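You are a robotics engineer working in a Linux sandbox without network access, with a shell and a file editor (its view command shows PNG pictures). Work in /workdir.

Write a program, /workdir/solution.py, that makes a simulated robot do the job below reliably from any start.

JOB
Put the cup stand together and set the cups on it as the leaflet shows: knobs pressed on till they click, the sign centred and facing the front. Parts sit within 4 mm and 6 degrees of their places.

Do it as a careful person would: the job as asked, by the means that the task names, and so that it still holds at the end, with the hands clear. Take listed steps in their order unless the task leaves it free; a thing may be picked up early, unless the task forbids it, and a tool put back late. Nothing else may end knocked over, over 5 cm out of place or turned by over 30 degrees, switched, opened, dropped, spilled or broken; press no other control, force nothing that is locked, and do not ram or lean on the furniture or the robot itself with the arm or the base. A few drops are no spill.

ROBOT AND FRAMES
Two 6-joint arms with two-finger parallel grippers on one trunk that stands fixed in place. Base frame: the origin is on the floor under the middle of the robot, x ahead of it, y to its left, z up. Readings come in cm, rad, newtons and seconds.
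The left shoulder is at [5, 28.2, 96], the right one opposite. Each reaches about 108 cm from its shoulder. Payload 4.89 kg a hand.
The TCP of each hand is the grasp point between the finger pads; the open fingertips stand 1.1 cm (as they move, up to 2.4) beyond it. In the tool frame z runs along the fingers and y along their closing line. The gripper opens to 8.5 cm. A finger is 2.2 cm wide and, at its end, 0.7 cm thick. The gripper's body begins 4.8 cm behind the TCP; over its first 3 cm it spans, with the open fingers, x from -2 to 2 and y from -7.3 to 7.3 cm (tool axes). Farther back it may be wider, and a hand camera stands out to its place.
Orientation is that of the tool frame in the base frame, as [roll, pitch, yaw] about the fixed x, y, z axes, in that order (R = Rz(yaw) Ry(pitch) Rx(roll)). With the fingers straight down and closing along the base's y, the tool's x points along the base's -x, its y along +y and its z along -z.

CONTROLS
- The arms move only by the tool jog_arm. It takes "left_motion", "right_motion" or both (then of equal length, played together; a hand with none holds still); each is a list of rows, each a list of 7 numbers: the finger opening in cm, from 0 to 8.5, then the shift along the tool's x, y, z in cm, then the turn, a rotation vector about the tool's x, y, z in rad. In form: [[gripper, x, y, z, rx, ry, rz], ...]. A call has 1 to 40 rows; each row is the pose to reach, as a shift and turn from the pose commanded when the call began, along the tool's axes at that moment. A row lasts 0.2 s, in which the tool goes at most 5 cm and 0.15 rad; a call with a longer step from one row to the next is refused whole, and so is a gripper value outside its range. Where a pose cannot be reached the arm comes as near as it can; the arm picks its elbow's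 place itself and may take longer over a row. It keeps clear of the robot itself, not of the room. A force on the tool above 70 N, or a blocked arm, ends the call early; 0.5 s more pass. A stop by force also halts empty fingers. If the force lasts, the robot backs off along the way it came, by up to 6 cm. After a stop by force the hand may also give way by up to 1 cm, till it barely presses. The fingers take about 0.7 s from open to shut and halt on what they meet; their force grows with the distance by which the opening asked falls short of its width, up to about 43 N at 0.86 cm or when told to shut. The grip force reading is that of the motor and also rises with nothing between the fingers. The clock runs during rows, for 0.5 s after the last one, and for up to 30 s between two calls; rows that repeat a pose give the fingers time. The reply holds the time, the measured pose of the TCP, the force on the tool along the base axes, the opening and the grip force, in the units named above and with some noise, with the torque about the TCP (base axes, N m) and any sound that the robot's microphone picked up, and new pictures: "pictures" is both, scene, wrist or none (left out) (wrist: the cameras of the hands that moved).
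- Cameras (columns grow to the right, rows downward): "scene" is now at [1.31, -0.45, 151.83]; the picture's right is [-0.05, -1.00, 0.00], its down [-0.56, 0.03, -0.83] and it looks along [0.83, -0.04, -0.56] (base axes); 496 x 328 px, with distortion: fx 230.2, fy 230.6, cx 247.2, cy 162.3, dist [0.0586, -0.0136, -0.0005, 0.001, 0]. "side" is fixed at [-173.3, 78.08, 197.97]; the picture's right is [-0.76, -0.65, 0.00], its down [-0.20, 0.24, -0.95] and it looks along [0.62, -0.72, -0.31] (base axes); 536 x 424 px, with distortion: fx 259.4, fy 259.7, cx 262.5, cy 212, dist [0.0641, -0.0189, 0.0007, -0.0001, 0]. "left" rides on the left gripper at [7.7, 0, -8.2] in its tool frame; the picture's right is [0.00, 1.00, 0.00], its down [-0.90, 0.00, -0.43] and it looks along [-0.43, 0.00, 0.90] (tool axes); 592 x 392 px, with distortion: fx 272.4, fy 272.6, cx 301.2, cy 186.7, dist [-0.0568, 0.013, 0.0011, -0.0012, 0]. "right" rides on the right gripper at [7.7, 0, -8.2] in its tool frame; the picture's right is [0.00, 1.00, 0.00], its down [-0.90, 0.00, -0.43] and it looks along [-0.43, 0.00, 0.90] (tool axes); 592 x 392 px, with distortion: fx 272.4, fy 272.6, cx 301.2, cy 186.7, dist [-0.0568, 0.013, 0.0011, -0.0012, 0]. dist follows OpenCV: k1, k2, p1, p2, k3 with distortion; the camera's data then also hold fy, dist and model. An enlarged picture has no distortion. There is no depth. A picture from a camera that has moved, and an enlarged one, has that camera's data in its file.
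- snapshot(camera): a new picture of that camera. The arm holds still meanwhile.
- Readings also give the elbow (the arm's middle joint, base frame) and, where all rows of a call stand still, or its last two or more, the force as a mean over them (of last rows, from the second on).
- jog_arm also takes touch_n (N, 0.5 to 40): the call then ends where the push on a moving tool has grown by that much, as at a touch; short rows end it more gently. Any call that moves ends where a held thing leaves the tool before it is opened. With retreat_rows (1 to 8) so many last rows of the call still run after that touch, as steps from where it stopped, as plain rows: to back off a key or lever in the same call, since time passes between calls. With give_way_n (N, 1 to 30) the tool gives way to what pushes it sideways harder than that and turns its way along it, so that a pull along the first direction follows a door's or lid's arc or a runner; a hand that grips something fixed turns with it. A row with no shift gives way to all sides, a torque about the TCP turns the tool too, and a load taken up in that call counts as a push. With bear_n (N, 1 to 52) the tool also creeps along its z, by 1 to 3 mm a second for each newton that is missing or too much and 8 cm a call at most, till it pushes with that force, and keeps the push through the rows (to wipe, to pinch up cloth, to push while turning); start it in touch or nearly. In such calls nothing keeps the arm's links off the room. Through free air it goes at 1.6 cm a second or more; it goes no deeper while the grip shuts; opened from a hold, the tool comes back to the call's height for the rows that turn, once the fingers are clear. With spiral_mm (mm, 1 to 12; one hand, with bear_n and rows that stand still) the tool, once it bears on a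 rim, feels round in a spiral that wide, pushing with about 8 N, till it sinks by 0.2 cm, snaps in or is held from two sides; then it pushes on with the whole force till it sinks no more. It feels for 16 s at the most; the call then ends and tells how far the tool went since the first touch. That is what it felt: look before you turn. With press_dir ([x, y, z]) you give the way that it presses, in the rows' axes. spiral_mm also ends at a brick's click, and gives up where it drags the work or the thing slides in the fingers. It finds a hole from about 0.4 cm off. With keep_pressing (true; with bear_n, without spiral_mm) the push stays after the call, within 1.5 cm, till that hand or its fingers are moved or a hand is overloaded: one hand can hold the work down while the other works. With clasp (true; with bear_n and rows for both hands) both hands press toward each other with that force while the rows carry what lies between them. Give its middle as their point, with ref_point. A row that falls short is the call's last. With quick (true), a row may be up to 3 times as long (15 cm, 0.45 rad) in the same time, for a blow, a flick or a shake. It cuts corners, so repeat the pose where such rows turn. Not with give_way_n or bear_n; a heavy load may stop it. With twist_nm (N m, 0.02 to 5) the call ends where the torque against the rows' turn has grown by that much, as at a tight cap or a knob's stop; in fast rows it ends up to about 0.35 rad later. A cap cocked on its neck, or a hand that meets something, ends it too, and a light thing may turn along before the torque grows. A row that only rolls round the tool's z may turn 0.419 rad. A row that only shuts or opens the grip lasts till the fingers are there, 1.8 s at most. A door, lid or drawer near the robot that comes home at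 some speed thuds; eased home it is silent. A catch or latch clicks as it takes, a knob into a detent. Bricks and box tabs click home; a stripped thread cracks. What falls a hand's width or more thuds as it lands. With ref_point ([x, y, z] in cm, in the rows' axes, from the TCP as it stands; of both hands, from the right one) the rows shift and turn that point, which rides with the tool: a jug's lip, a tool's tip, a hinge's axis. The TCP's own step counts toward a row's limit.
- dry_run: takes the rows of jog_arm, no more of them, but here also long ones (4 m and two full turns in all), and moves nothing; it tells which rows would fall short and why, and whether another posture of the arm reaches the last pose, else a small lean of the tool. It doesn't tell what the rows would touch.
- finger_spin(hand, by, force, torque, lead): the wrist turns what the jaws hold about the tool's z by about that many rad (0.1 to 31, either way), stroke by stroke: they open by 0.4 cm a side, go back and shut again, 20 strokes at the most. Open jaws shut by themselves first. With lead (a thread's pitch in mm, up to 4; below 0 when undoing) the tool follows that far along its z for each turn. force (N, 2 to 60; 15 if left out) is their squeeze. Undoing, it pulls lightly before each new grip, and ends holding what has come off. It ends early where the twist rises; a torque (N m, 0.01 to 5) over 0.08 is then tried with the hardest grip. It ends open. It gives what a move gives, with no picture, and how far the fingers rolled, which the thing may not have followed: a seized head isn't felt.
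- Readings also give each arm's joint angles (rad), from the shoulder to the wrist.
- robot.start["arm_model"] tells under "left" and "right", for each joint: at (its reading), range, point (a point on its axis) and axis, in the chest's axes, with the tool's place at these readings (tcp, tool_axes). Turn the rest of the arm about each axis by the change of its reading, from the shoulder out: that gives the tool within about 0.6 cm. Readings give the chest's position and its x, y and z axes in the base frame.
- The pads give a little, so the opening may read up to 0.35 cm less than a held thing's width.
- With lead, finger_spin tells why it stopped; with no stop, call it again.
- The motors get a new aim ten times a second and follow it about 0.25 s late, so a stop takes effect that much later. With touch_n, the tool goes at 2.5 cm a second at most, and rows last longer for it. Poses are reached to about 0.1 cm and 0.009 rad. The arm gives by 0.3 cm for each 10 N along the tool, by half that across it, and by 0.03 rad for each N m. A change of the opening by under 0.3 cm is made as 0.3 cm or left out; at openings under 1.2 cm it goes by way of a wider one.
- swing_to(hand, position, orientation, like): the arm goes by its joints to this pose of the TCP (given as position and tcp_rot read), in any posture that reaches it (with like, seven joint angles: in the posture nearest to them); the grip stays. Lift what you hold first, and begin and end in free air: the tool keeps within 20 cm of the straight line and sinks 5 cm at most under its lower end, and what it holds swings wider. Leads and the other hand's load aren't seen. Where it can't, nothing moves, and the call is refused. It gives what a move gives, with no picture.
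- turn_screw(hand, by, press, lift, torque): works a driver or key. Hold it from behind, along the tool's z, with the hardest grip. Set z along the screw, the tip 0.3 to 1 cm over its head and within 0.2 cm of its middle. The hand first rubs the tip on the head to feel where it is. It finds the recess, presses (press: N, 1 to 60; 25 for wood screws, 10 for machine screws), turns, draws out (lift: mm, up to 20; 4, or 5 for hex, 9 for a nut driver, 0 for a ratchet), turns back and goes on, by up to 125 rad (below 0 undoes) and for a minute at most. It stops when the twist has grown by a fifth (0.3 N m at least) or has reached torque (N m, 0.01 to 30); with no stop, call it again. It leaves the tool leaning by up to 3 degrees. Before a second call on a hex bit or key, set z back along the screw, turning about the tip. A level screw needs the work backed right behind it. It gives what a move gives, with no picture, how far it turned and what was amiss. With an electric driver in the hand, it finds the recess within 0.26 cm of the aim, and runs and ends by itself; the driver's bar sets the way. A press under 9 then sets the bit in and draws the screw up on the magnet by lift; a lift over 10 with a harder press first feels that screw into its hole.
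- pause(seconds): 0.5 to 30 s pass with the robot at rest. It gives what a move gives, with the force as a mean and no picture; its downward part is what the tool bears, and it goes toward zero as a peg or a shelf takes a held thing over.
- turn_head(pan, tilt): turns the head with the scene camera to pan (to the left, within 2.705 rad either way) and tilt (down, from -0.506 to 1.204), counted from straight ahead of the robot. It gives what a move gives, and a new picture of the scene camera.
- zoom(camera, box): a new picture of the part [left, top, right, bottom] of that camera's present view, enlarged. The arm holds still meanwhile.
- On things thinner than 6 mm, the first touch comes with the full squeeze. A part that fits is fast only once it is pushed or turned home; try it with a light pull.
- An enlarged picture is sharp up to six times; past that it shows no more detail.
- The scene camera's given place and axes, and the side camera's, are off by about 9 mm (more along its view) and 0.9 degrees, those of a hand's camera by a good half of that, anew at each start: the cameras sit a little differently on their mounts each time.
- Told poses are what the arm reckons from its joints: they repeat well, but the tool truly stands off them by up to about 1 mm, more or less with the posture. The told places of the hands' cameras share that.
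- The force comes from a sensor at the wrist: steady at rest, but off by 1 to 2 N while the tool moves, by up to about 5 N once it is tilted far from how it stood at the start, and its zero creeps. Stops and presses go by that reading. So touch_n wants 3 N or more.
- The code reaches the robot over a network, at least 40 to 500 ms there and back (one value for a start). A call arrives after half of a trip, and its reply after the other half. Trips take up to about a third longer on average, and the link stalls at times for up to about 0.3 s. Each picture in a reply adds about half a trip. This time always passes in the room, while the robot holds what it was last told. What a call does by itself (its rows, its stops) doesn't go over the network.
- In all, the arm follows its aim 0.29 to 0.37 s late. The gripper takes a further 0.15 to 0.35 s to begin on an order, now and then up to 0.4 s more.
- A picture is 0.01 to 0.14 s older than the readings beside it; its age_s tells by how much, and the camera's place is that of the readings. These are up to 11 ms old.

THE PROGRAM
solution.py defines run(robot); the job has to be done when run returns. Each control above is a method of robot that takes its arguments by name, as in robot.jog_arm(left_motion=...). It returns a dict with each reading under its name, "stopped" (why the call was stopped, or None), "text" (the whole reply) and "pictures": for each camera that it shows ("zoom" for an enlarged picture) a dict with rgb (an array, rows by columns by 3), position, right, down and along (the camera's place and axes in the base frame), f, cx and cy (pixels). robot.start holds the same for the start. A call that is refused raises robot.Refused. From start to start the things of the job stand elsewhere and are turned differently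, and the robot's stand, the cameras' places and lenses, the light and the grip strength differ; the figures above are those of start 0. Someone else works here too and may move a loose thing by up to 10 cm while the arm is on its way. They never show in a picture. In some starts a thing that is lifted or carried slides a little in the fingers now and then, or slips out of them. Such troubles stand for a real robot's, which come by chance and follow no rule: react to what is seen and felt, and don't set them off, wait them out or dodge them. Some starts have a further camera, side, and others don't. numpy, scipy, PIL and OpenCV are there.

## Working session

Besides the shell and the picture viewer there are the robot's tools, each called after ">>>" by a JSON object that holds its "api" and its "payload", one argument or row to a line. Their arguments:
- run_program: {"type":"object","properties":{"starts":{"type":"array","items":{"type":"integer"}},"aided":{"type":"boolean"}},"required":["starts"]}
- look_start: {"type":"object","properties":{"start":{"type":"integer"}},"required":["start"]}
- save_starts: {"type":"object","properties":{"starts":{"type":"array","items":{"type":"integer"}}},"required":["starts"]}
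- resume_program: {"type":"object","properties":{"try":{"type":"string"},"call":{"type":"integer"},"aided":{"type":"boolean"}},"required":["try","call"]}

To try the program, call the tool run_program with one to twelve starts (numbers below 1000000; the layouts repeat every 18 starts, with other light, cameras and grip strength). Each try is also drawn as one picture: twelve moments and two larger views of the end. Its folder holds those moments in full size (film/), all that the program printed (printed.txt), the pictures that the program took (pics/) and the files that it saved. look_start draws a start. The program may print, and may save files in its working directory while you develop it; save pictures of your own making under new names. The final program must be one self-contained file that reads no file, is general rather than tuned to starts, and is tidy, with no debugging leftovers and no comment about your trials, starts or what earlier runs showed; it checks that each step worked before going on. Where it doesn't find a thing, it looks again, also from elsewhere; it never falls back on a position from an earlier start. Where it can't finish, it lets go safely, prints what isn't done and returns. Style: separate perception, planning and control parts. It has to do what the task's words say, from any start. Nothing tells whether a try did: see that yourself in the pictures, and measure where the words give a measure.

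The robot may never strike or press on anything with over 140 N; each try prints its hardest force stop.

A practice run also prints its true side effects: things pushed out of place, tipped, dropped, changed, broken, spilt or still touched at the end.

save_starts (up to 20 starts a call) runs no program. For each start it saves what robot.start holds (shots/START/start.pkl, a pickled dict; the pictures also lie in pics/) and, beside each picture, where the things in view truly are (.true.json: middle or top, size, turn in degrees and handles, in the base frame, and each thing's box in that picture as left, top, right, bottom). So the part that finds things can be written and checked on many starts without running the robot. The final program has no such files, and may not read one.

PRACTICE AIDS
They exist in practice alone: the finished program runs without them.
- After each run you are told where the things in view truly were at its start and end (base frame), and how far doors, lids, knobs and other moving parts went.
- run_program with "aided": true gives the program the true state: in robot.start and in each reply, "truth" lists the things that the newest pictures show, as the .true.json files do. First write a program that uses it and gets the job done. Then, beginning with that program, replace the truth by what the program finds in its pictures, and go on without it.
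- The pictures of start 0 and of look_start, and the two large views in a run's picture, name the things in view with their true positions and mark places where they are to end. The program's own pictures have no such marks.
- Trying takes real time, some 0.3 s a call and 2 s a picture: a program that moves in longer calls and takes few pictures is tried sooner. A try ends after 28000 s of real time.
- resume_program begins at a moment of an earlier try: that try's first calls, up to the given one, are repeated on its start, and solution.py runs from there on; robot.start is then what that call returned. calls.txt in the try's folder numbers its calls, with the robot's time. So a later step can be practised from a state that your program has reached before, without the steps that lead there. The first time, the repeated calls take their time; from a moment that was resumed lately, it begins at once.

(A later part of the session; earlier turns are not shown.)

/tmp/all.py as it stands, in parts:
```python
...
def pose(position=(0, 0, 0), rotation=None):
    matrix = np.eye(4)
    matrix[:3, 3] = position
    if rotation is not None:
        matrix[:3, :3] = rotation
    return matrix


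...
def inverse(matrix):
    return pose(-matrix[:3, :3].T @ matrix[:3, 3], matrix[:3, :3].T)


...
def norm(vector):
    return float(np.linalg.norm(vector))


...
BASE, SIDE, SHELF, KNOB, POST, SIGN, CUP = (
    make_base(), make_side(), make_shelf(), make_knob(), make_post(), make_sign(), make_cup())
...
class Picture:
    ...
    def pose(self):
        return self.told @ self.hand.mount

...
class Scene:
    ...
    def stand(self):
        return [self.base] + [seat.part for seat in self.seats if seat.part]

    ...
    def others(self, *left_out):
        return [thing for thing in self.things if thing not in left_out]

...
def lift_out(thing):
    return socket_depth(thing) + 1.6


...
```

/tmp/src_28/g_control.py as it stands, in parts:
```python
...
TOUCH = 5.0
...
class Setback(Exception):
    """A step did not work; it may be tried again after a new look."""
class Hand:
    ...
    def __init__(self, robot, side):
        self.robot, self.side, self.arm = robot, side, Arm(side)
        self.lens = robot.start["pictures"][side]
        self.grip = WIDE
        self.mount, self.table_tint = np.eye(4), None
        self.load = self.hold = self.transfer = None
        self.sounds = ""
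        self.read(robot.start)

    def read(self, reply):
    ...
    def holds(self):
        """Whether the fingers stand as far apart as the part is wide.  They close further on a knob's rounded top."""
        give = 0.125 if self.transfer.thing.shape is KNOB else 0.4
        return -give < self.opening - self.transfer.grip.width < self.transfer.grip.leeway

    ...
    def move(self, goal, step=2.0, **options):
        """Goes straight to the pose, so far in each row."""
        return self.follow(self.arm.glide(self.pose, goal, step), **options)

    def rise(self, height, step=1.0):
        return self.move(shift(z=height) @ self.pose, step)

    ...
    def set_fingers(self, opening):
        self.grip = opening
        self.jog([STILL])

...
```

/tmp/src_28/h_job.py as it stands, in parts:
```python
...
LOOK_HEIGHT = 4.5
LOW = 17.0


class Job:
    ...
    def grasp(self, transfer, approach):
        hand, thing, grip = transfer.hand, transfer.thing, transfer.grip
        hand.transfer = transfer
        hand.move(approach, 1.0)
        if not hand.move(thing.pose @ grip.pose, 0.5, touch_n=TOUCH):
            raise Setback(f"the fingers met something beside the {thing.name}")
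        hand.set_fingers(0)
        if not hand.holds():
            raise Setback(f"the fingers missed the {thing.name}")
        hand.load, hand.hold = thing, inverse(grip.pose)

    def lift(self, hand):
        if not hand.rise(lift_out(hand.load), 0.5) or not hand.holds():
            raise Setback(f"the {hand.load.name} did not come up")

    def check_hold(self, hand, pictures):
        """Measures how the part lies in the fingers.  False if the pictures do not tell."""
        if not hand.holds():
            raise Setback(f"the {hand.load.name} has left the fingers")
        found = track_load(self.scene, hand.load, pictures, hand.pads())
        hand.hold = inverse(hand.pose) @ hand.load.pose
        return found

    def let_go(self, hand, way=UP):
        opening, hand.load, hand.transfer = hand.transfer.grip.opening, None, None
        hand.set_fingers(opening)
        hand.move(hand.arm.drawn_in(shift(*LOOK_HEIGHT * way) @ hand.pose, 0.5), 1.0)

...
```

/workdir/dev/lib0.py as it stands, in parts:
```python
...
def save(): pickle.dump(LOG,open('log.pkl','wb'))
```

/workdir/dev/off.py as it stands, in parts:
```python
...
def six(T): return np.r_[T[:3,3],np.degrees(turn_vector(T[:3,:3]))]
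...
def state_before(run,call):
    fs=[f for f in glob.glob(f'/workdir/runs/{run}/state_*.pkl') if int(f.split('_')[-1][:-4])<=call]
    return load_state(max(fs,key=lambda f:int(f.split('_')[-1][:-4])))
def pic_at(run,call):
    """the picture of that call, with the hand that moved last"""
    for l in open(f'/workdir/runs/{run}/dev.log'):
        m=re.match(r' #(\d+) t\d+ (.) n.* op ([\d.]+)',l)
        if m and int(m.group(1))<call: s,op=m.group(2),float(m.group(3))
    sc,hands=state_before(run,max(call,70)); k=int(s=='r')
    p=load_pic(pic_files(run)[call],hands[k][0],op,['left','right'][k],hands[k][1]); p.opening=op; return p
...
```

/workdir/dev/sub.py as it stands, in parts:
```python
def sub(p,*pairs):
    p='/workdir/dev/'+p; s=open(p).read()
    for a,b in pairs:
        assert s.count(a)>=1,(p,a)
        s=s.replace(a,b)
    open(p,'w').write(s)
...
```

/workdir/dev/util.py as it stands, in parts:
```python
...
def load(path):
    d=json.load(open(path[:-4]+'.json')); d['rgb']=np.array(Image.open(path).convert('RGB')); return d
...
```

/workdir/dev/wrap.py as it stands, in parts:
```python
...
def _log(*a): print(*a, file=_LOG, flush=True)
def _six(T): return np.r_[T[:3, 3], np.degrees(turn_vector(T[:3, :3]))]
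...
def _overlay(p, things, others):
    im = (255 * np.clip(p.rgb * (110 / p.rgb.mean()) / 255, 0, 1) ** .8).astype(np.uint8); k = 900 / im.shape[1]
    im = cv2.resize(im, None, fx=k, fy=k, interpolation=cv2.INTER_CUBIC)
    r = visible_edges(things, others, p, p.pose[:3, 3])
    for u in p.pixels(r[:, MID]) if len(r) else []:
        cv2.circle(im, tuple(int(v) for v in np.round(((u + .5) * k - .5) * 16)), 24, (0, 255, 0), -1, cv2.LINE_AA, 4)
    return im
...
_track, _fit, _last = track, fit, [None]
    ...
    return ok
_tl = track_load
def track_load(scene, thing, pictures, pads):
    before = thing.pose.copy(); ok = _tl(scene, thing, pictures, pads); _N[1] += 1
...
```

View /tmp/s.png

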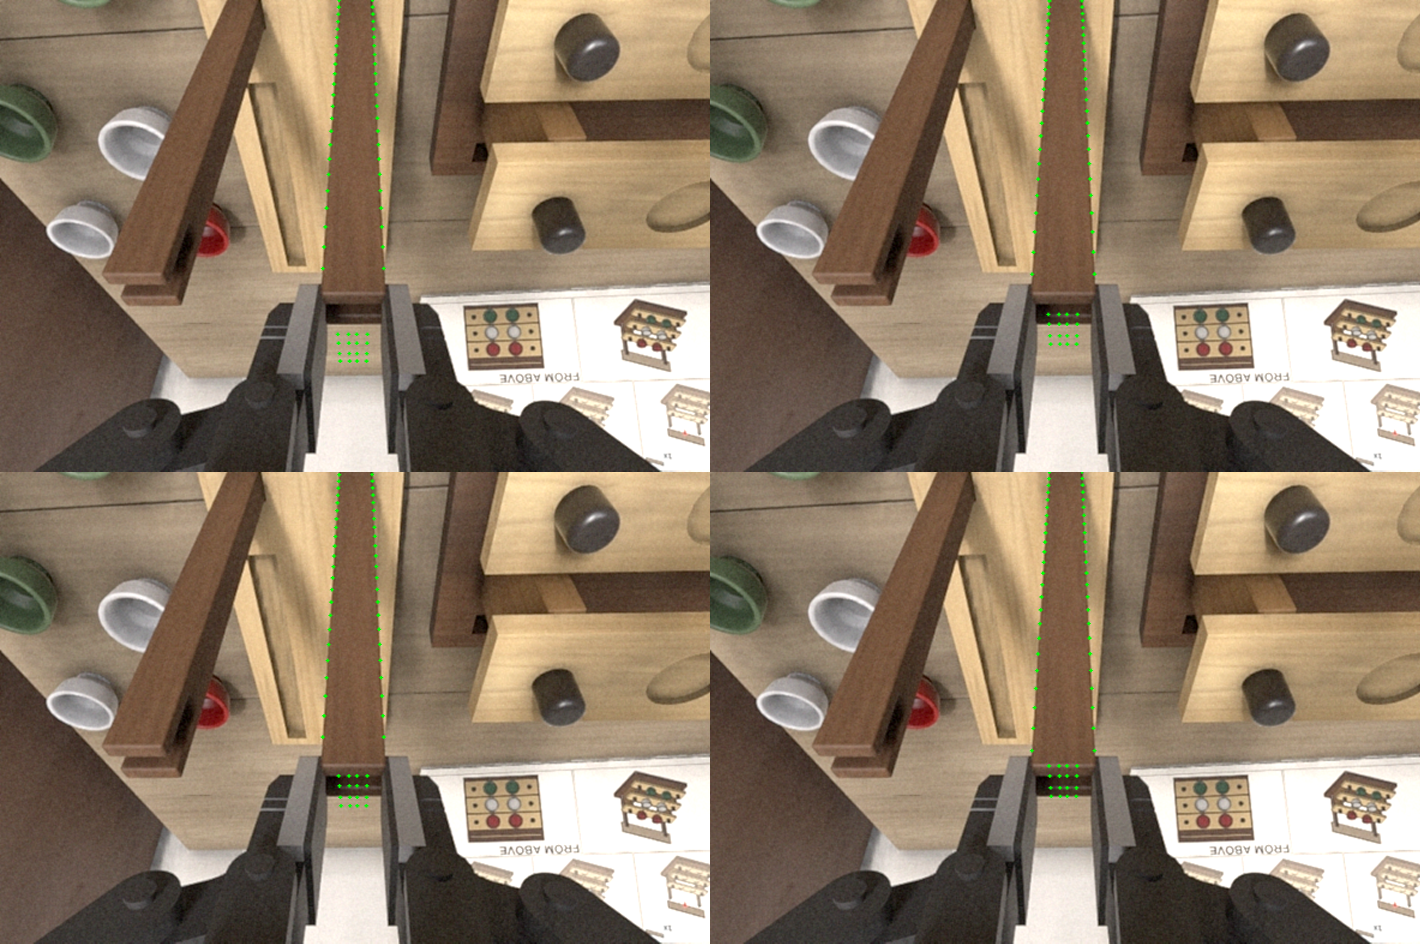

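```bash
cd /workdir/dev && python - <<'EOF'
exec(open('sub.py').read())
sub('src/h_job.py',
("""            raise Setback(f"the fingers met something beside the {thing.name}")
        hand.set_fingers(0)
""","""            raise Setback(f"the fingers met something beside the {thing.name}")
        hand.tare = hand.force[2]
        hand.set_fingers(0)
"""),
("""    def lift(self, hand):
        if not hand.rise(lift_out(hand.load), 0.5) or not hand.holds():
            raise Setback(f"the {hand.load.name} did not come up")
""","""    def lift(self, hand):
        \"\"\"Lifts the part clear.  If it is too heavy, what it stood in has come along, and both are set down again.\"\"\"
        thing, start = hand.load, hand.pose
        if not hand.rise(lift_out(thing), 0.5) or not hand.holds():
            raise Setback(f"the {thing.name} did not come up")
        if hand.tare - hand.force[2] > HEAVIEST_PART:
            hand.move(start, 0.3, touch_n=2 * TOUCH)
            if hand.pose[2, 3] < start[2, 3] + 0.3:
                self.let_go(hand)
            raise Setback(f"something came up with the {thing.name}")
"""),
("LOW = 17.0\n","LOW = 17.0\nHEAVIEST_PART = 3.4\n"))
sub('src/g_control.py',("""        self.sounds = ""
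        self.read(robot.start)""","""        self.sounds, self.tare = "", 0.0
        self.read(robot.start)"""))
s=open('wrap.py').read()
s=s.replace("_tl = track_load\n",'''_fa = find_again
def find_again(scene, thing, picture):
    before = thing.pose.copy(); ok = _fa(scene, thing, picture); _N[1] += 1
    m = _fit([thing], [picture], (.01,) * 3 + (.001,) * 3, .1, scene.others(thing))
    name = f"f{_N[1]:03d}_{thing.shape.name.replace(' ', '')}"
    _log(f"  {name} #{_N[0]} sup {m.support:.2f}/{m.weakest:.2f} n {m.seen:.0f} d", _six(inverse(before) @ thing.pose), "OK" if ok else "BAD")
    Image.fromarray(_overlay(picture, [thing], scene.others(thing))).save(name + ".jpg", quality=80)
    return ok
_tl = track_load
''')
open('wrap.py','w').write(s)
EOF
cat > /tmp/c.py <<'EOF'
exec(open('/workdir/dev/off.py').read())
for run in ['028_start223','028_start212','028_start209']:
    L=open(f'/workdir/runs/{run}/dev.log').read().split('\n')
    for i,l in enumerate(L):
        for shape in (POST,SIDE):
            if l.startswith('TAKE '+shape.name):
                q=next((q for q in (re.match(r'  f\d+_(\w+) #(\d+) sup',x) for x in L[i+1:i+9]) if q),None)
                call=int(q.group(2)); sc,_=state_before(run,call); p=pic_at(run,call)
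                th=min([t for t in sc.others(*sc.stand()) if t.shape is shape],key=lambda t:norm(t.pose[:2,3]-p.tool[:2,3])); P=th.pose
                print(run,call,shape.name,find_again(sc,th,p),six(inverse(P)@th.pose),'| was',q.string.split(' d ')[1])
EOF
python /tmp/c.py; ./mk.sh
```

```text
028_start223 123 side True [ 0.05  0.1   0.    0.    0.   -0.02] | was [ 0.05  0.1   0.    0.    0.   -0.02] OK
028_start223 155 side True [ 0.05 -0.01  0.    0.    0.    0.27] | was [ 0.05 -0.01  0.    0.    0.    0.27] OK
028_start223 340 post True [ 0.06  0.01  0.    0.    0.   -0.56] | was [ 0.1   0.54  0.    0.    0.   -7.98] OK
028_start212 145 side True [ 0.   -0.11  0.    0.    0.    0.22] | was [ 0.   -0.11  0.    0.    0.    0.22] OK
028_start212 184 side True [ 0.01 -0.08  0.    0.    0.    0.39] | was [ 0.01 -0.08  0.    0.    0.    0.39] OK
028_start212 386 post True [-0.06 -0.06  0.    0.    0.    0.43] | was [-0.06 -0.06  0.    0.    0.    0.56] OK
028_start212 617 post True [-0.01 -0.04  0.   -0.    0.    0.28] | was [-0.02 -0.04  0.   -0.    0.    0.37] OK
028_start212 653 post True [ 0.07 -0.07  0.    0.    0.    0.62] | was [ 0.07 -0.07  0.    0.    0.    0.62] OK
028_start209 52 side True [-0.01 -0.03  0.    0.    0.   -0.2 ] | was [-0.01 -0.03  0.    0.    0.   -0.2 ] OK
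028_start209 79 side True [-0.   -0.04  0.    0.    0.   -0.23] | was [-0.   -0.04  0.    0.    0.   -0.23] OK
028_start209 331 post True [-0.07  0.06  0.    0.    0.    0.78] | was [-0.07  0.06  0.    0.    0.    0.78] OK
028_start209 359 post True [ 0.01 -0.04  0.    0.    0.   -0.18] | was [ 0.01 -0.04  0.    0.    0.   -0.18] OK
2781 solution.py
```

>>> {"api": "run_program", "payload": {
  "starts": [223,226,227,228,229,230,231,232,233,234,235,236],
  "aided": false
}}

```text
start 223: the program ran to its end; ended at 1476 s after 602 calls; force stops 0; side effects: none; picture: runs/029_start223/film.png
truly, at the start (base frame, cm): cup stand base middle [88.0, -6.5, 74.0], turned -91.0 degrees; stepped side middle [96.3, -27.2, 80.6], turned -96.0 degrees; sign post middle [83.4, -25.9, 83.0], turned -96.0 degrees; stepped side middle [95.8, -32.8, 80.6], turned -96.0 degrees; sign post middle [82.8, -31.4, 83.0], turned -96.0 degrees; stand shelf middle [84.8, 12.0, 73.6], turned 0.0 degrees; green sipping cup middle [81.3, -41.1, 74.6], turned -179.0 degrees; green sipping cup middle [87.9, -48.8, 74.6], turned 158.0 degrees; stand shelf middle [86.5, 21.5, 73.6], turned -176.0 degrees; white sipping cup middle [88.3, -40.5, 74.6], turned -180.0 degrees; white sipping cup middle [103.2, -48.8, 74.6], turned 17.0 degrees; stand shelf middle [79.4, 32.5, 73.6], turned 6.0 degrees; red sipping cup middle [103.1, -40.7, 74.6], turned 169.0 degrees; red sipping cup middle [79.9, -48.4, 74.6], turned 178.0 degrees; cup sign middle [72.0, -36.0, 76.3], turned -91.0 degrees; black knob middle [68.5, 7.2, 74.0], turned -109.0 degrees
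truly, at the end (base frame, cm): cup stand base middle [82.4, -7.8, 74.0], turned -90.0 degrees; stepped side middle [81.0, 2.2, 80.3], turned -90.0 degrees; sign post middle [92.0, -17.8, 82.9], turned -90.0 degrees; stepped side middle [80.8, -17.7, 80.3], turned -90.0 degrees; sign post middle [92.2, 2.2, 82.9], turned -91.0 degrees; stand shelf middle [80.9, -7.7, 81.3], turned -90.0 degrees; green sipping cup middle [74.9, -11.8, 79.6], turned -163.0 degrees; green sipping cup middle [74.9, -3.7, 79.6], turned 171.0 degrees; stand shelf middle [86.8, -7.8, 84.8], turned 90.0 degrees; white sipping cup middle [81.0, -3.7, 83.1], turned -137.0 degrees; white sipping cup middle [80.9, -11.7, 83.1], turned 18.0 degrees; stand shelf middle [74.9, -7.7, 77.8], turned -90.0 degrees; red sipping cup middle [86.8, -11.8, 86.6], turned -177.0 degrees; red sipping cup middle [86.9, -3.8, 86.6], turned 149.0 degrees; cup sign middle [92.1, -7.9, 92.9], turned -91.0 degrees; black knob middle [81.0, 2.2, 82.9], turned -95.0 degrees
calls 602 real 2072 setbacks []

start 226: the program ran to its end; ended at 2000 s after 694 calls; force stops 0; side effects: none; picture: runs/029_start226/film.png
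truly, at the start (base frame, cm): cup stand base middle [90.5, -7.7, 74.0], turned -98.0 degrees; stepped side middle [92.3, -27.4, 80.6], turned -90.0 degrees; sign post middle [79.3, -27.4, 83.0], turned -90.0 degrees; stepped side middle [92.3, -33.0, 80.6], turned -90.0 degrees; sign post middle [79.3, -33.0, 83.0], turned -90.0 degrees; stand shelf middle [84.4, 12.5, 73.6], turned 3.0 degrees; green sipping cup middle [77.6, -39.9, 74.6], turned -171.0 degrees; green sipping cup middle [89.0, -50.6, 74.6], turned 158.0 degrees; stand shelf middle [85.2, 23.2, 73.6], turned -1.0 degrees; white sipping cup middle [87.9, -41.5, 74.6], turned -171.0 degrees; white sipping cup middle [106.4, -44.0, 74.6], turned 172.0 degrees; stand shelf middle [80.9, 31.5, 73.6], turned 5.0 degrees; red sipping cup middle [97.3, -42.1, 74.6], turned 160.0 degrees; red sipping cup middle [81.6, -51.0, 74.6], turned -176.0 degrees; cup sign middle [69.5, -37.2, 76.3], turned -85.0 degrees; black knob middle [68.7, -5.4, 74.0], turned -121.0 degrees
truly, at the end (base frame, cm): cup stand base middle [80.0, -7.9, 74.0], turned -90.0 degrees; stepped side middle [78.6, 2.1, 80.3], turned -90.0 degrees; sign post middle [89.7, 2.1, 82.9], turned 90.0 degrees; stepped side middle [78.5, -17.9, 80.3], turned -90.0 degrees; sign post middle [89.7, -17.9, 82.9], turned 90.0 degrees; stand shelf middle [72.6, -7.9, 77.8], turned -90.0 degrees; green sipping cup middle [72.5, -11.9, 79.6], turned -111.0 degrees; green sipping cup middle [72.5, -4.0, 79.6], turned 172.0 degrees; stand shelf middle [78.5, -7.9, 81.3], turned -90.0 degrees; white sipping cup middle [78.6, -3.9, 83.1], turned -155.0 degrees; white sipping cup middle [78.5, -11.9, 83.1], turned 172.0 degrees; stand shelf middle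 [84.5, -7.9, 84.8], turned -90.0 degrees; red sipping cup middle [84.4, -12.0, 86.6], turned -173.0 degrees; red sipping cup middle [84.6, -3.9, 86.6], turned -156.0 degrees; cup sign middle [89.8, -7.9, 92.9], turned -90.0 degrees; black knob middle [84.5, -17.9, 86.4], turned 139.0 degrees
calls 694 real 2679 setbacks ['#116 the knob cannot be set down']

start 227: the program ran to its end; ended at 1568 s after 604 calls; force stops 0; side effects: none; picture: runs/029_start227/film.png
truly, at the start (base frame, cm): cup stand base middle [83.4, -1.6, 74.0], turned -94.0 degrees; stepped side middle [85.8, -21.3, 80.6], turned -89.0 degrees; sign post middle [72.8, -21.6, 83.0], turned -89.0 degrees; stepped side middle [85.9, -26.9, 80.6], turned -89.0 degrees; sign post middle [72.9, -27.2, 83.0], turned -89.0 degrees; stand shelf middle [79.3, 18.1, 73.6], turned -1.0 degrees; green sipping cup middle [73.6, -34.4, 74.6], turned -169.0 degrees; green sipping cup middle [83.6, -43.5, 74.6], turned -74.0 degrees; stand shelf middle [77.5, 26.1, 73.6], turned 3.0 degrees; white sipping cup middle [81.1, -34.9, 74.6], turned -172.0 degrees; white sipping cup middle [101.3, -32.9, 74.6], turned -157.0 degrees; stand shelf middle [86.9, 38.8, 73.6], turned -8.0 degrees; red sipping cup middle [92.8, -35.7, 74.6], turned 151.0 degrees; red sipping cup middle [73.6, -44.4, 74.6], turned 50.0 degrees; cup sign middle [65.0, -35.2, 76.3], turned -95.0 degrees; black knob middle [64.2, 11.0, 74.0], turned -95.0 degrees
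truly, at the end (base frame, cm): cup stand base middle [81.8, -1.5, 74.0], turned -93.0 degrees; stepped side middle [80.8, 8.6, 80.3], turned -93.0 degrees; sign post middle [92.0, 8.0, 82.9], turned -93.0 degrees; stepped side middle [79.9, -11.4, 80.3], turned -93.0 degrees; sign post middle [91.0, -11.9, 82.9], turned 87.0 degrees; stand shelf middle [74.4, -1.2, 77.8], turned -93.0 degrees; green sipping cup middle [74.1, -5.1, 79.6], turned -122.0 degrees; green sipping cup middle [74.5, 2.8, 79.6], turned -67.0 degrees; stand shelf middle [86.4, -1.7, 84.8], turned -93.0 degrees; white sipping cup middle [80.6, 2.6, 83.1], turned -164.0 degrees; white sipping cup middle [80.1, -5.4, 83.1], turned -142.0 degrees; stand shelf middle [80.3, -1.4, 81.3], turned -92.0 degrees; red sipping cup middle [86.2, -5.6, 86.6], turned 119.0 degrees; red sipping cup middle [86.5, 2.3, 86.6], turned 90.0 degrees; cup sign middle [91.5, -1.9, 92.9], turned -93.0 degrees; black knob middle [79.9, -11.4, 82.9], turned -124.0 degrees
calls 604 real 1900 setbacks ['#57 stopped in row 19 (right hand): the held thing left the tool; the commanded pose is now the meas']

start 228: the program ran to its end; ended at 1314 s after 550 calls; force stops 0; side effects: none; picture: runs/029_start228/film.png
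truly, at the start (base frame, cm): cup stand base middle [86.0, -12.8, 74.0], turned -84.0 degrees; stepped side middle [87.3, -32.4, 80.6], turned -90.0 degrees; sign post middle [74.3, -32.4, 83.0], turned -90.0 degrees; stepped side middle [87.3, -38.0, 80.6], turned -90.0 degrees; sign post middle [74.3, -38.0, 83.0], turned -90.0 degrees; stand shelf middle [79.8, 7.0, 73.6], turned 0.0 degrees; green sipping cup middle [74.3, -44.9, 74.6], turned 174.0 degrees; green sipping cup middle [84.6, -55.9, 74.6], turned -172.0 degrees; stand shelf middle [78.3, 15.9, 73.6], turned -2.0 degrees; white sipping cup middle [83.1, -47.9, 74.6], turned -179.0 degrees; white sipping cup middle [96.6, -55.5, 74.6], turned -154.0 degrees; stand shelf middle [82.2, 28.4, 73.6], turned 1.0 degrees; red sipping cup middle [97.6, -45.8, 74.6], turned -175.0 degrees; red sipping cup middle [75.8, -54.0, 74.6], turned -180.0 degrees; cup sign middle [66.3, -43.0, 76.3], turned -97.0 degrees; black knob middle [66.9, -0.9, 74.0], turned 31.0 degrees
truly, at the end (base frame, cm): cup stand base middle [81.5, -12.5, 74.0], turned -88.0 degrees; stepped side middle [79.7, -2.5, 80.3], turned -88.0 degrees; sign post middle [91.6, -22.2, 82.9], turned -88.0 degrees; stepped side middle [80.4, -22.5, 80.3], turned -88.0 degrees; sign post middle [90.9, -2.2, 82.9], turned 92.0 degrees; stand shelf middle [80.1, -12.5, 81.3], turned 92.0 degrees; green sipping cup middle [74.2, -16.8, 79.6], turned -125.0 degrees; green sipping cup middle [73.9, -8.7, 79.6], turned -157.0 degrees; stand shelf middle [86.0, -12.3, 84.8], turned 92.0 degrees; white sipping cup middle [80.0, -8.5, 83.1], turned -150.0 degrees; white sipping cup middle [80.2, -16.4, 83.1], turned -125.0 degrees; stand shelf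 middle [74.0, -12.7, 77.8], turned -88.0 degrees; red sipping cup middle [86.1, -16.4, 86.6], turned -139.0 degrees; red sipping cup middle [85.8, -8.3, 86.6], turned -152.0 degrees; cup sign middle [91.3, -12.0, 92.9], turned -88.0 degrees; black knob middle [85.7, -2.3, 86.4], turned 30.0 degrees
calls 550 real 1771 setbacks []

start 229: the program ran to its end; ended at 1935 s after 643 calls; force stops 0; side effects: none; picture: runs/029_start229/film.png
truly, at the start (base frame, cm): cup stand base middle [89.9, -0.3, 74.0], turned -4.0 degrees; stepped side middle [92.3, -22.1, 80.6], turned -89.0 degrees; sign post middle [79.3, -22.2, 83.0], turned -89.0 degrees; stepped side middle [92.3, -27.7, 80.6], turned -89.0 degrees; sign post middle [79.3, -27.8, 83.0], turned -89.0 degrees; stand shelf middle [86.4, 20.8, 73.6], turned -2.0 degrees; green sipping cup middle [80.3, -35.8, 74.6], turned -156.0 degrees; green sipping cup middle [88.9, -43.5, 74.6], turned -111.0 degrees; stand shelf middle [80.7, 28.7, 73.6], turned 0.0 degrees; white sipping cup middle [89.5, -36.1, 74.6], turned -177.0 degrees; white sipping cup middle [108.7, -38.7, 74.6], turned 157.0 degrees; stand shelf middle [81.2, 39.9, 73.6], turned -4.0 degrees; red sipping cup middle [97.0, -36.4, 74.6], turned -157.0 degrees; red sipping cup middle [78.6, -46.2, 74.6], turned 172.0 degrees; cup sign middle [70.9, -35.8, 76.3], turned -93.0 degrees; black knob middle [72.5, 15.0, 74.0], turned -77.0 degrees
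truly, at the end (base frame, cm): cup stand base middle [80.9, -1.8, 74.0], turned -4.0 degrees; stepped side middle [90.7, -4.1, 80.3], turned -4.0 degrees; sign post middle [91.5, 7.1, 82.9], turned 176.0 degrees; stepped side middle [70.8, -2.6, 80.3], turned -4.0 degrees; sign post middle [71.6, 8.6, 82.9], turned 176.0 degrees; stand shelf middle [80.3, -9.4, 77.8], turned -4.0 degrees; green sipping cup middle [76.2, -9.1, 79.6], turned -65.0 degrees; green sipping cup middle [84.2, -9.6, 79.6], turned -13.0 degrees; stand shelf middle [80.8, -3.4, 81.3], turned -4.0 degrees; white sipping cup middle [76.7, -3.1, 83.1], turned -136.0 degrees; white sipping cup middle [84.7, -3.7, 83.1], turned -119.0 degrees; stand shelf middle [81.2, 2.6, 84.8], turned -4.0 degrees; red sipping cup middle [85.1, 2.2, 86.6], turned -103.0 degrees; red sipping cup middle [77.1, 2.9, 86.6], turned -90.0 degrees; cup sign middle [81.5, 7.8, 92.9], turned -4.0 degrees; black knob middle [91.2, 1.9, 86.4], turned -100.0 degrees
calls 643 real 2660 setbacks ['#55 the knob is not where it was', '#204 stopped in row 5 (left hand): the held thing left the tool; the commanded pose is now the measu']

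start 230: the program ran to its end; ended at 1685 s after 635 calls; force stops 0; side effects: none; picture: runs/029_start230/film.png
truly, at the start (base frame, cm): cup stand base middle [94.7, 2.1, 74.0], turned -86.0 degrees; stepped side middle [93.8, -17.2, 80.6], turned -93.0 degrees; sign post middle [80.8, -16.6, 83.0], turned -93.0 degrees; stepped side middle [93.5, -22.8, 80.6], turned -93.0 degrees; sign post middle [80.5, -22.2, 83.0], turned -93.0 degrees; stand shelf middle [83.1, 21.9, 73.6], turned -3.0 degrees; green sipping cup middle [77.1, -29.8, 74.6], turned 177.0 degrees; green sipping cup middle [86.5, -39.2, 74.6], turned 163.0 degrees; stand shelf middle [85.2, 31.6, 73.6], turned 1.0 degrees; white sipping cup middle [88.6, -31.4, 74.6], turned 179.0 degrees; white sipping cup middle [97.1, -40.4, 74.6], turned -166.0 degrees; stand shelf middle [92.5, 42.3, 73.6], turned -13.0 degrees; red sipping cup middle [97.5, -30.6, 74.6], turned -171.0 degrees; red sipping cup middle [77.6, -39.5, 74.6], turned 161.0 degrees; cup sign middle [70.6, -30.9, 76.3], turned -88.0 degrees; black knob middle [79.1, 6.0, 74.0], turned -90.0 degrees
truly, at the end (base frame, cm): cup stand base middle [79.3, 2.6, 74.0], turned -88.0 degrees; stepped side middle [77.6, 12.5, 80.3], turned -88.0 degrees; sign post middle [88.7, 12.9, 82.9], turned -88.0 degrees; stepped side middle [78.2, -7.5, 80.3], turned -88.0 degrees; sign post middle [89.3, -7.1, 82.9], turned 92.0 degrees; stand shelf middle [77.9, 2.6, 81.3], turned -88.0 degrees; green sipping cup middle [71.7, 6.3, 79.6], turned -179.0 degrees; green sipping cup middle [72.0, -1.6, 79.6], turned -180.0 degrees; stand shelf middle [71.9, 2.3, 77.8], turned -88.0 degrees; white sipping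 cup middle [77.8, 6.5, 83.1], turned 158.0 degrees; white sipping cup middle [78.1, -1.5, 83.1], turned -150.0 degrees; stand shelf middle [83.9, 2.7, 84.8], turned -88.0 degrees; red sipping cup middle [84.0, -1.3, 86.6], turned 144.0 degrees; red sipping cup middle [83.8, 6.6, 86.6], turned -152.0 degrees; cup sign middle [89.1, 2.8, 92.9], turned -88.0 degrees; black knob middle [83.6, 12.7, 86.4], turned -20.0 degrees
calls 635 real 2215 setbacks ['#141 the base is not where it was slid']

start 231: the program ran to its end; ended at 1475 s after 607 calls; force stops 0; side effects: none; picture: runs/029_start231/film.png
truly, at the start (base frame, cm): cup stand base middle [85.6, -8.8, 74.0], turned -91.0 degrees; stepped side middle [91.6, -27.0, 80.6], turned -88.0 degrees; sign post middle [78.6, -27.4, 83.0], turned -88.0 degrees; stepped side middle [91.8, -32.6, 80.6], turned -88.0 degrees; sign post middle [78.8, -33.0, 83.0], turned -88.0 degrees; stand shelf middle [77.8, 11.8, 73.6], turned 178.0 degrees; green sipping cup middle [75.4, -40.6, 74.6], turned -172.0 degrees; green sipping cup middle [84.5, -51.0, 74.6], turned 179.0 degrees; stand shelf middle [78.4, 21.1, 73.6], turned 1.0 degrees; white sipping cup middle [84.2, -41.7, 74.6], turned -162.0 degrees; white sipping cup middle [101.8, -40.7, 74.6], turned -178.0 degrees; stand shelf middle [95.2, 34.4, 73.6], turned 1.0 degrees; red sipping cup middle [93.7, -45.1, 74.6], turned 166.0 degrees; red sipping cup middle [75.4, -48.7, 74.6], turned -136.0 degrees; cup sign middle [65.7, -38.3, 76.3], turned -91.0 degrees; black knob middle [63.6, -0.7, 74.0], turned -54.0 degrees
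truly, at the end (base frame, cm): cup stand base middle [80.0, -8.7, 74.0], turned -89.0 degrees; stepped side middle [78.3, 1.3, 80.3], turned -89.0 degrees; sign post middle [89.5, 1.5, 82.9], turned 91.0 degrees; stepped side middle [78.7, -18.7, 80.3], turned -89.0 degrees; sign post middle [89.9, -18.5, 82.9], turned 91.0 degrees; stand shelf middle [72.5, -8.8, 77.8], turned 91.0 degrees; green sipping cup middle [72.5, -12.8, 79.6], turned -127.0 degrees; green sipping cup middle [72.4, -4.8, 79.6], turned -169.0 degrees; stand shelf middle [84.5, -8.5, 84.8], turned 91.0 degrees; white sipping cup middle [78.4, -4.7, 83.1], turned -149.0 degrees; white sipping cup middle [78.6, -12.7, 83.1], turned -145.0 degrees; stand shelf middle [78.5, -8.6, 81.3], turned -89.0 degrees; red sipping cup middle [84.4, -4.6, 86.6], turned -177.0 degrees; red sipping cup middle [84.6, -12.5, 86.6], turned -101.0 degrees; cup sign middle [89.8, -8.5, 92.9], turned -89.0 degrees; black knob middle [72.3, 1.2, 79.4], turned -23.0 degrees
calls 607 real 2036 setbacks ['#135 the side is not seen to sit well']

start 232: the program ran to its end; ended at 1634 s after 650 calls; force stops 0; side effects: none; picture: runs/029_start232/film.png
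truly, at the start (base frame, cm): cup stand base middle [93.2, -7.9, 74.0], turned -79.0 degrees; stepped side middle [92.3, -27.4, 80.6], turned -90.0 degrees; sign post middle [79.3, -27.4, 83.0], turned -90.0 degrees; stepped side middle [92.3, -33.0, 80.6], turned -90.0 degrees; sign post middle [79.3, -33.0, 83.0], turned -90.0 degrees; stand shelf middle [86.4, 12.8, 73.6], turned -2.0 degrees; green sipping cup middle [80.4, -40.5, 74.6], turned -152.0 degrees; green sipping cup middle [88.3, -49.6, 74.6], turned 168.0 degrees; stand shelf middle [86.6, 20.9, 73.6], turned 2.0 degrees; white sipping cup middle [88.1, -39.6, 74.6], turned -174.0 degrees; white sipping cup middle [108.9, -44.3, 74.6], turned -150.0 degrees; stand shelf middle [84.9, 31.4, 73.6], turned 12.0 degrees; red sipping cup middle [96.1, -43.4, 74.6], turned 174.0 degrees; red sipping cup middle [80.8, -49.1, 74.6], turned 171.0 degrees; cup sign middle [70.8, -40.2, 76.3], turned -99.0 degrees; black knob middle [67.7, 4.9, 74.0], turned -85.0 degrees
truly, at the end (base frame, cm): cup stand base middle [83.4, -7.6, 74.0], turned -91.0 degrees; stepped side middle [82.0, 2.4, 80.3], turned -91.0 degrees; sign post middle [92.9, -17.7, 82.9], turned -91.0 degrees; stepped side middle [81.8, -17.6, 80.3], turned -91.0 degrees; sign post middle [93.2, 2.3, 82.9], turned 89.0 degrees; stand shelf middle [81.9, -7.6, 81.3], turned -91.0 degrees; green sipping cup middle [75.8, -11.4, 79.6], turned -105.0 degrees; green sipping cup middle [75.9, -3.5, 79.6], turned 176.0 degrees; stand shelf middle [75.9, -7.4, 77.8], turned -91.0 degrees; white sipping cup middle [82.0, -3.5, 83.1], turned 123.0 degrees; white sipping cup middle [81.9, -11.6, 83.1], turned -161.0 degrees; stand shelf middle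 [87.9, -7.7, 84.8], turned -91.0 degrees; red sipping cup middle [87.8, -11.6, 86.6], turned 148.0 degrees; red sipping cup middle [87.9, -3.7, 86.6], turned -145.0 degrees; cup sign middle [93.1, -7.8, 92.9], turned -91.0 degrees; black knob middle [81.8, -17.6, 82.9], turned -115.0 degrees
calls 650 real 2095 setbacks ['#78 the knob cannot be set down', '#87 the knob cannot be set down', '#448 the sign is not where it was']

start 233: the program ran to its end; ended at 2102 s after 797 calls; force stops 0; side effects: none; picture: runs/029_start233/film.png
truly, at the start (base frame, cm): cup stand base middle [85.4, -2.3, 74.0], turned -84.0 degrees; stepped side middle [86.4, -22.2, 80.6], turned -90.0 degrees; sign post middle [73.4, -22.3, 83.0], turned -90.0 degrees; stepped side middle [86.4, -27.8, 80.6], turned -90.0 degrees; sign post middle [73.4, -27.9, 83.0], turned -90.0 degrees; stand shelf middle [79.8, 17.0, 73.6], turned 0.0 degrees; green sipping cup middle [74.4, -36.6, 74.6], turned 173.0 degrees; green sipping cup middle [84.5, -43.2, 74.6], turned 175.0 degrees; stand shelf middle [83.5, 26.7, 73.6], turned -1.0 degrees; white sipping cup middle [82.9, -36.2, 74.6], turned 176.0 degrees; white sipping cup middle [98.6, -45.2, 74.6], turned 177.0 degrees; stand shelf middle [83.8, 37.6, 73.6], turned -4.0 degrees; red sipping cup middle [96.2, -36.0, 74.6], turned 142.0 degrees; red sipping cup middle [72.8, -44.1, 74.6], turned -173.0 degrees; cup sign middle [65.2, -35.7, 76.3], turned -92.0 degrees; black knob middle [67.7, 9.2, 74.0], turned -103.0 degrees
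truly, at the end (base frame, cm): cup stand base middle [80.0, -2.5, 74.0], turned -90.0 degrees; stepped side middle [78.7, 7.4, 80.3], turned -90.0 degrees; sign post middle [89.8, 7.4, 82.9], turned -90.0 degrees; stepped side middle [78.5, -12.5, 80.3], turned -90.0 degrees; sign post middle [89.7, -12.6, 82.9], turned 90.0 degrees; stand shelf middle [72.6, -2.5, 77.8], turned -90.0 degrees; green sipping cup middle [72.6, -6.4, 79.6], turned -174.0 degrees; green sipping cup middle [72.6, 1.5, 79.6], turned -173.0 degrees; stand shelf middle [84.6, -2.6, 84.8], turned -90.0 degrees; white sipping cup middle [78.6, 1.5, 83.1], turned -142.0 degrees; white sipping cup middle [78.7, -6.6, 83.1], turned -169.0 degrees; stand shelf middle [78.6, -2.5, 81.3], turned -90.0 degrees; red sipping cup middle [84.5, 1.5, 86.6], turned 170.0 degrees; red sipping cup middle [84.5, -6.6, 86.6], turned 127.0 degrees; cup sign middle [89.8, -2.6, 92.9], turned -90.0 degrees; black knob middle [84.5, -12.6, 86.4], turned -135.0 degrees
calls 797 real 2346 setbacks ['#551 the fingers missed the green cup', '#599 a green cup was not found', '#645 a green cup was not found', '#691 a green cup was not found', '#743 a green cup was not found']

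start 234: the program ran to its end; ended at 1510 s after 633 calls; force stops 0; side effects: none; picture: runs/029_start234/film.png
truly, at the start (base frame, cm): cup stand base middle [84.8, -2.9, 74.0], turned -96.0 degrees; stepped side middle [87.8, -22.4, 80.6], turned -86.0 degrees; sign post middle [74.8, -23.3, 83.0], turned -86.0 degrees; stepped side middle [88.2, -28.0, 80.6], turned -86.0 degrees; sign post middle [75.3, -28.9, 83.0], turned -86.0 degrees; stand shelf middle [77.2, 17.2, 73.6], turned -1.0 degrees; green sipping cup middle [72.4, -36.8, 74.6], turned -6.0 degrees; green sipping cup middle [84.0, -46.9, 74.6], turned -179.0 degrees; stand shelf middle [81.9, 27.3, 73.6], turned -4.0 degrees; white sipping cup middle [82.4, -36.5, 74.6], turned -169.0 degrees; white sipping cup middle [100.6, -43.1, 74.6], turned -2.0 degrees; stand shelf middle [75.7, 37.9, 73.6], turned -10.0 degrees; red sipping cup middle [92.7, -36.1, 74.6], turned -179.0 degrees; red sipping cup middle [75.5, -45.8, 74.6], turned 163.0 degrees; cup sign middle [64.4, -35.0, 76.3], turned -85.0 degrees; black knob middle [63.3, 6.9, 74.0], turned -104.0 degrees
truly, at the end (base frame, cm): cup stand base middle [78.2, -3.0, 74.0], turned -88.0 degrees; stepped side middle [76.5, 6.9, 80.3], turned -88.0 degrees; sign post middle [88.2, -12.7, 82.9], turned -88.0 degrees; stepped side middle [77.0, -13.1, 80.3], turned -88.0 degrees; sign post middle [87.6, 7.3, 82.9], turned 92.0 degrees; stand shelf middle [70.8, -3.3, 77.8], turned -89.0 degrees; green sipping cup middle [70.6, 0.8, 79.6], turned -7.0 degrees; green sipping cup middle [70.8, -7.4, 79.6], turned -152.0 degrees; stand shelf middle [82.8, -2.9, 84.8], turned -88.0 degrees; white sipping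 cup middle [76.6, 0.9, 83.1], turned -155.0 degrees; white sipping cup middle [76.9, -7.1, 83.1], turned 49.0 degrees; stand shelf middle [76.8, -3.2, 81.3], turned -89.0 degrees; red sipping cup middle [82.8, -7.0, 86.6], turned -179.0 degrees; red sipping cup middle [82.6, 1.1, 86.6], turned 179.0 degrees; cup sign middle [88.0, -3.0, 92.9], turned -88.0 degrees; black knob middle [77.0, -13.1, 82.9], turned -112.0 degrees
calls 633 real 1999 setbacks ['#157 the side is not seen to sit well']

start 235: the program ran to its end; ended at 1512 s after 599 calls; force stops 0; side effects: none; picture: runs/029_start235/film.png
truly, at the start (base frame, cm): cup stand base middle [88.8, -8.1, 74.0], turned -87.0 degrees; stepped side middle [86.4, -27.7, 80.6], turned -89.0 degrees; sign post middle [73.4, -28.0, 83.0], turned -89.0 degrees; stepped side middle [86.5, -33.3, 80.6], turned -89.0 degrees; sign post middle [73.5, -33.6, 83.0], turned -89.0 degrees; stand shelf middle [88.5, 11.8, 73.6], turned 5.0 degrees; green sipping cup middle [76.2, -40.9, 74.6], turned -177.0 degrees; green sipping cup middle [84.3, -49.6, 74.6], turned 175.0 degrees; stand shelf middle [80.5, 21.0, 73.6], turned 3.0 degrees; white sipping cup middle [85.1, -41.1, 74.6], turned -180.0 degrees; white sipping cup middle [99.4, -42.3, 74.6], turned -157.0 degrees; stand shelf middle [83.0, 32.2, 73.6], turned 4.0 degrees; red sipping cup middle [91.9, -41.0, 74.6], turned -180.0 degrees; red sipping cup middle [76.4, -50.7, 74.6], turned -173.0 degrees; cup sign middle [64.4, -40.2, 76.3], turned -89.0 degrees; black knob middle [71.9, 1.9, 74.0], turned -2.0 degrees
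truly, at the end (base frame, cm): cup stand base middle [76.5, -9.6, 74.0], turned -86.0 degrees; stepped side middle [74.4, 0.3, 80.3], turned -86.0 degrees; sign post middle [85.6, 1.0, 82.9], turned 94.0 degrees; stepped side middle [75.6, -19.7, 80.3], turned -86.0 degrees; sign post middle [86.8, -18.9, 82.9], turned 94.0 degrees; stand shelf middle [75.0, -9.6, 81.3], turned -86.0 degrees; green sipping cup middle [69.3, -14.0, 79.6], turned -128.0 degrees; green sipping cup middle [68.8, -6.0, 79.6], turned -168.0 degrees; stand shelf middle [69.1, -10.1, 77.8], turned -86.0 degrees; white sipping cup middle [74.8, -5.7, 83.1], turned -174.0 degrees; white sipping cup middle [75.3, -13.7, 83.1], turned -124.0 degrees; stand shelf middle [81.0, -9.3, 84.8], turned -87.0 degrees; red sipping cup middle [81.3, -13.2, 86.6], turned -174.0 degrees; red sipping cup middle [80.7, -5.3, 86.6], turned -157.0 degrees; cup sign middle [86.2, -9.0, 92.9], turned -87.0 degrees; black knob middle [68.4, -0.1, 79.4], turned 4.0 degrees
calls 599 real 2032 setbacks []

start 236: the program ran to its end; ended at 1327 s after 566 calls; force stops 0; side effects: none; picture: runs/029_start236/film.png
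truly, at the start (base frame, cm): cup stand base middle [87.3, -13.7, 74.0], turned -92.0 degrees; stepped side middle [90.2, -32.1, 80.6], turned -89.0 degrees; sign post middle [77.2, -32.3, 83.0], turned -89.0 degrees; stepped side middle [90.3, -37.7, 80.6], turned -89.0 degrees; sign post middle [77.3, -37.9, 83.0], turned -89.0 degrees; stand shelf middle [84.4, 6.0, 73.6], turned -178.0 degrees; green sipping cup middle [74.8, -45.5, 74.6], turned -180.0 degrees; green sipping cup middle [83.2, -54.5, 74.6], turned 10.0 degrees; stand shelf middle [80.5, 15.1, 73.6], turned -5.0 degrees; white sipping cup middle [84.2, -46.1, 74.6], turned 159.0 degrees; white sipping cup middle [99.5, -46.0, 74.6], turned 168.0 degrees; stand shelf middle [93.1, 29.6, 73.6], turned 176.0 degrees; red sipping cup middle [91.8, -45.5, 74.6], turned -180.0 degrees; red sipping cup middle [74.8, -53.5, 74.6], turned -180.0 degrees; cup sign middle [67.4, -44.5, 76.3], turned -94.0 degrees; black knob middle [62.7, -1.9, 74.0], turned -102.0 degrees
truly, at the end (base frame, cm): cup stand base middle [79.6, -13.9, 74.0], turned -85.0 degrees; stepped side middle [77.2, -4.1, 80.3], turned -85.0 degrees; sign post middle [88.3, -3.1, 82.9], turned 95.0 degrees; stepped side middle [79.0, -24.0, 80.3], turned -85.0 degrees; sign post middle [90.2, -23.0, 82.9], turned -85.0 degrees; stand shelf middle [78.1, -14.1, 81.3], turned -85.0 degrees; green sipping cup middle [72.5, -18.7, 79.6], turned -132.0 degrees; green sipping cup middle [71.7, -10.7, 79.6], turned 31.0 degrees; stand shelf middle [84.1, -13.6, 84.8], turned 95.0 degrees; white sipping cup middle [77.8, -10.1, 83.1], turned 179.0 degrees; white sipping cup middle [78.5, -18.0, 83.1], turned -172.0 degrees; stand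 shelf middle [72.1, -14.7, 77.8], turned 95.0 degrees; red sipping cup middle [83.7, -9.6, 86.6], turned -162.0 degrees; red sipping cup middle [84.4, -17.5, 86.6], turned -125.0 degrees; cup sign middle [89.3, -13.2, 92.9], turned -85.0 degrees; black knob middle [79.0, -24.0, 82.9], turned -107.0 degrees
calls 566 real 1705 setbacks ['#428 the white cup is not where it was']
```

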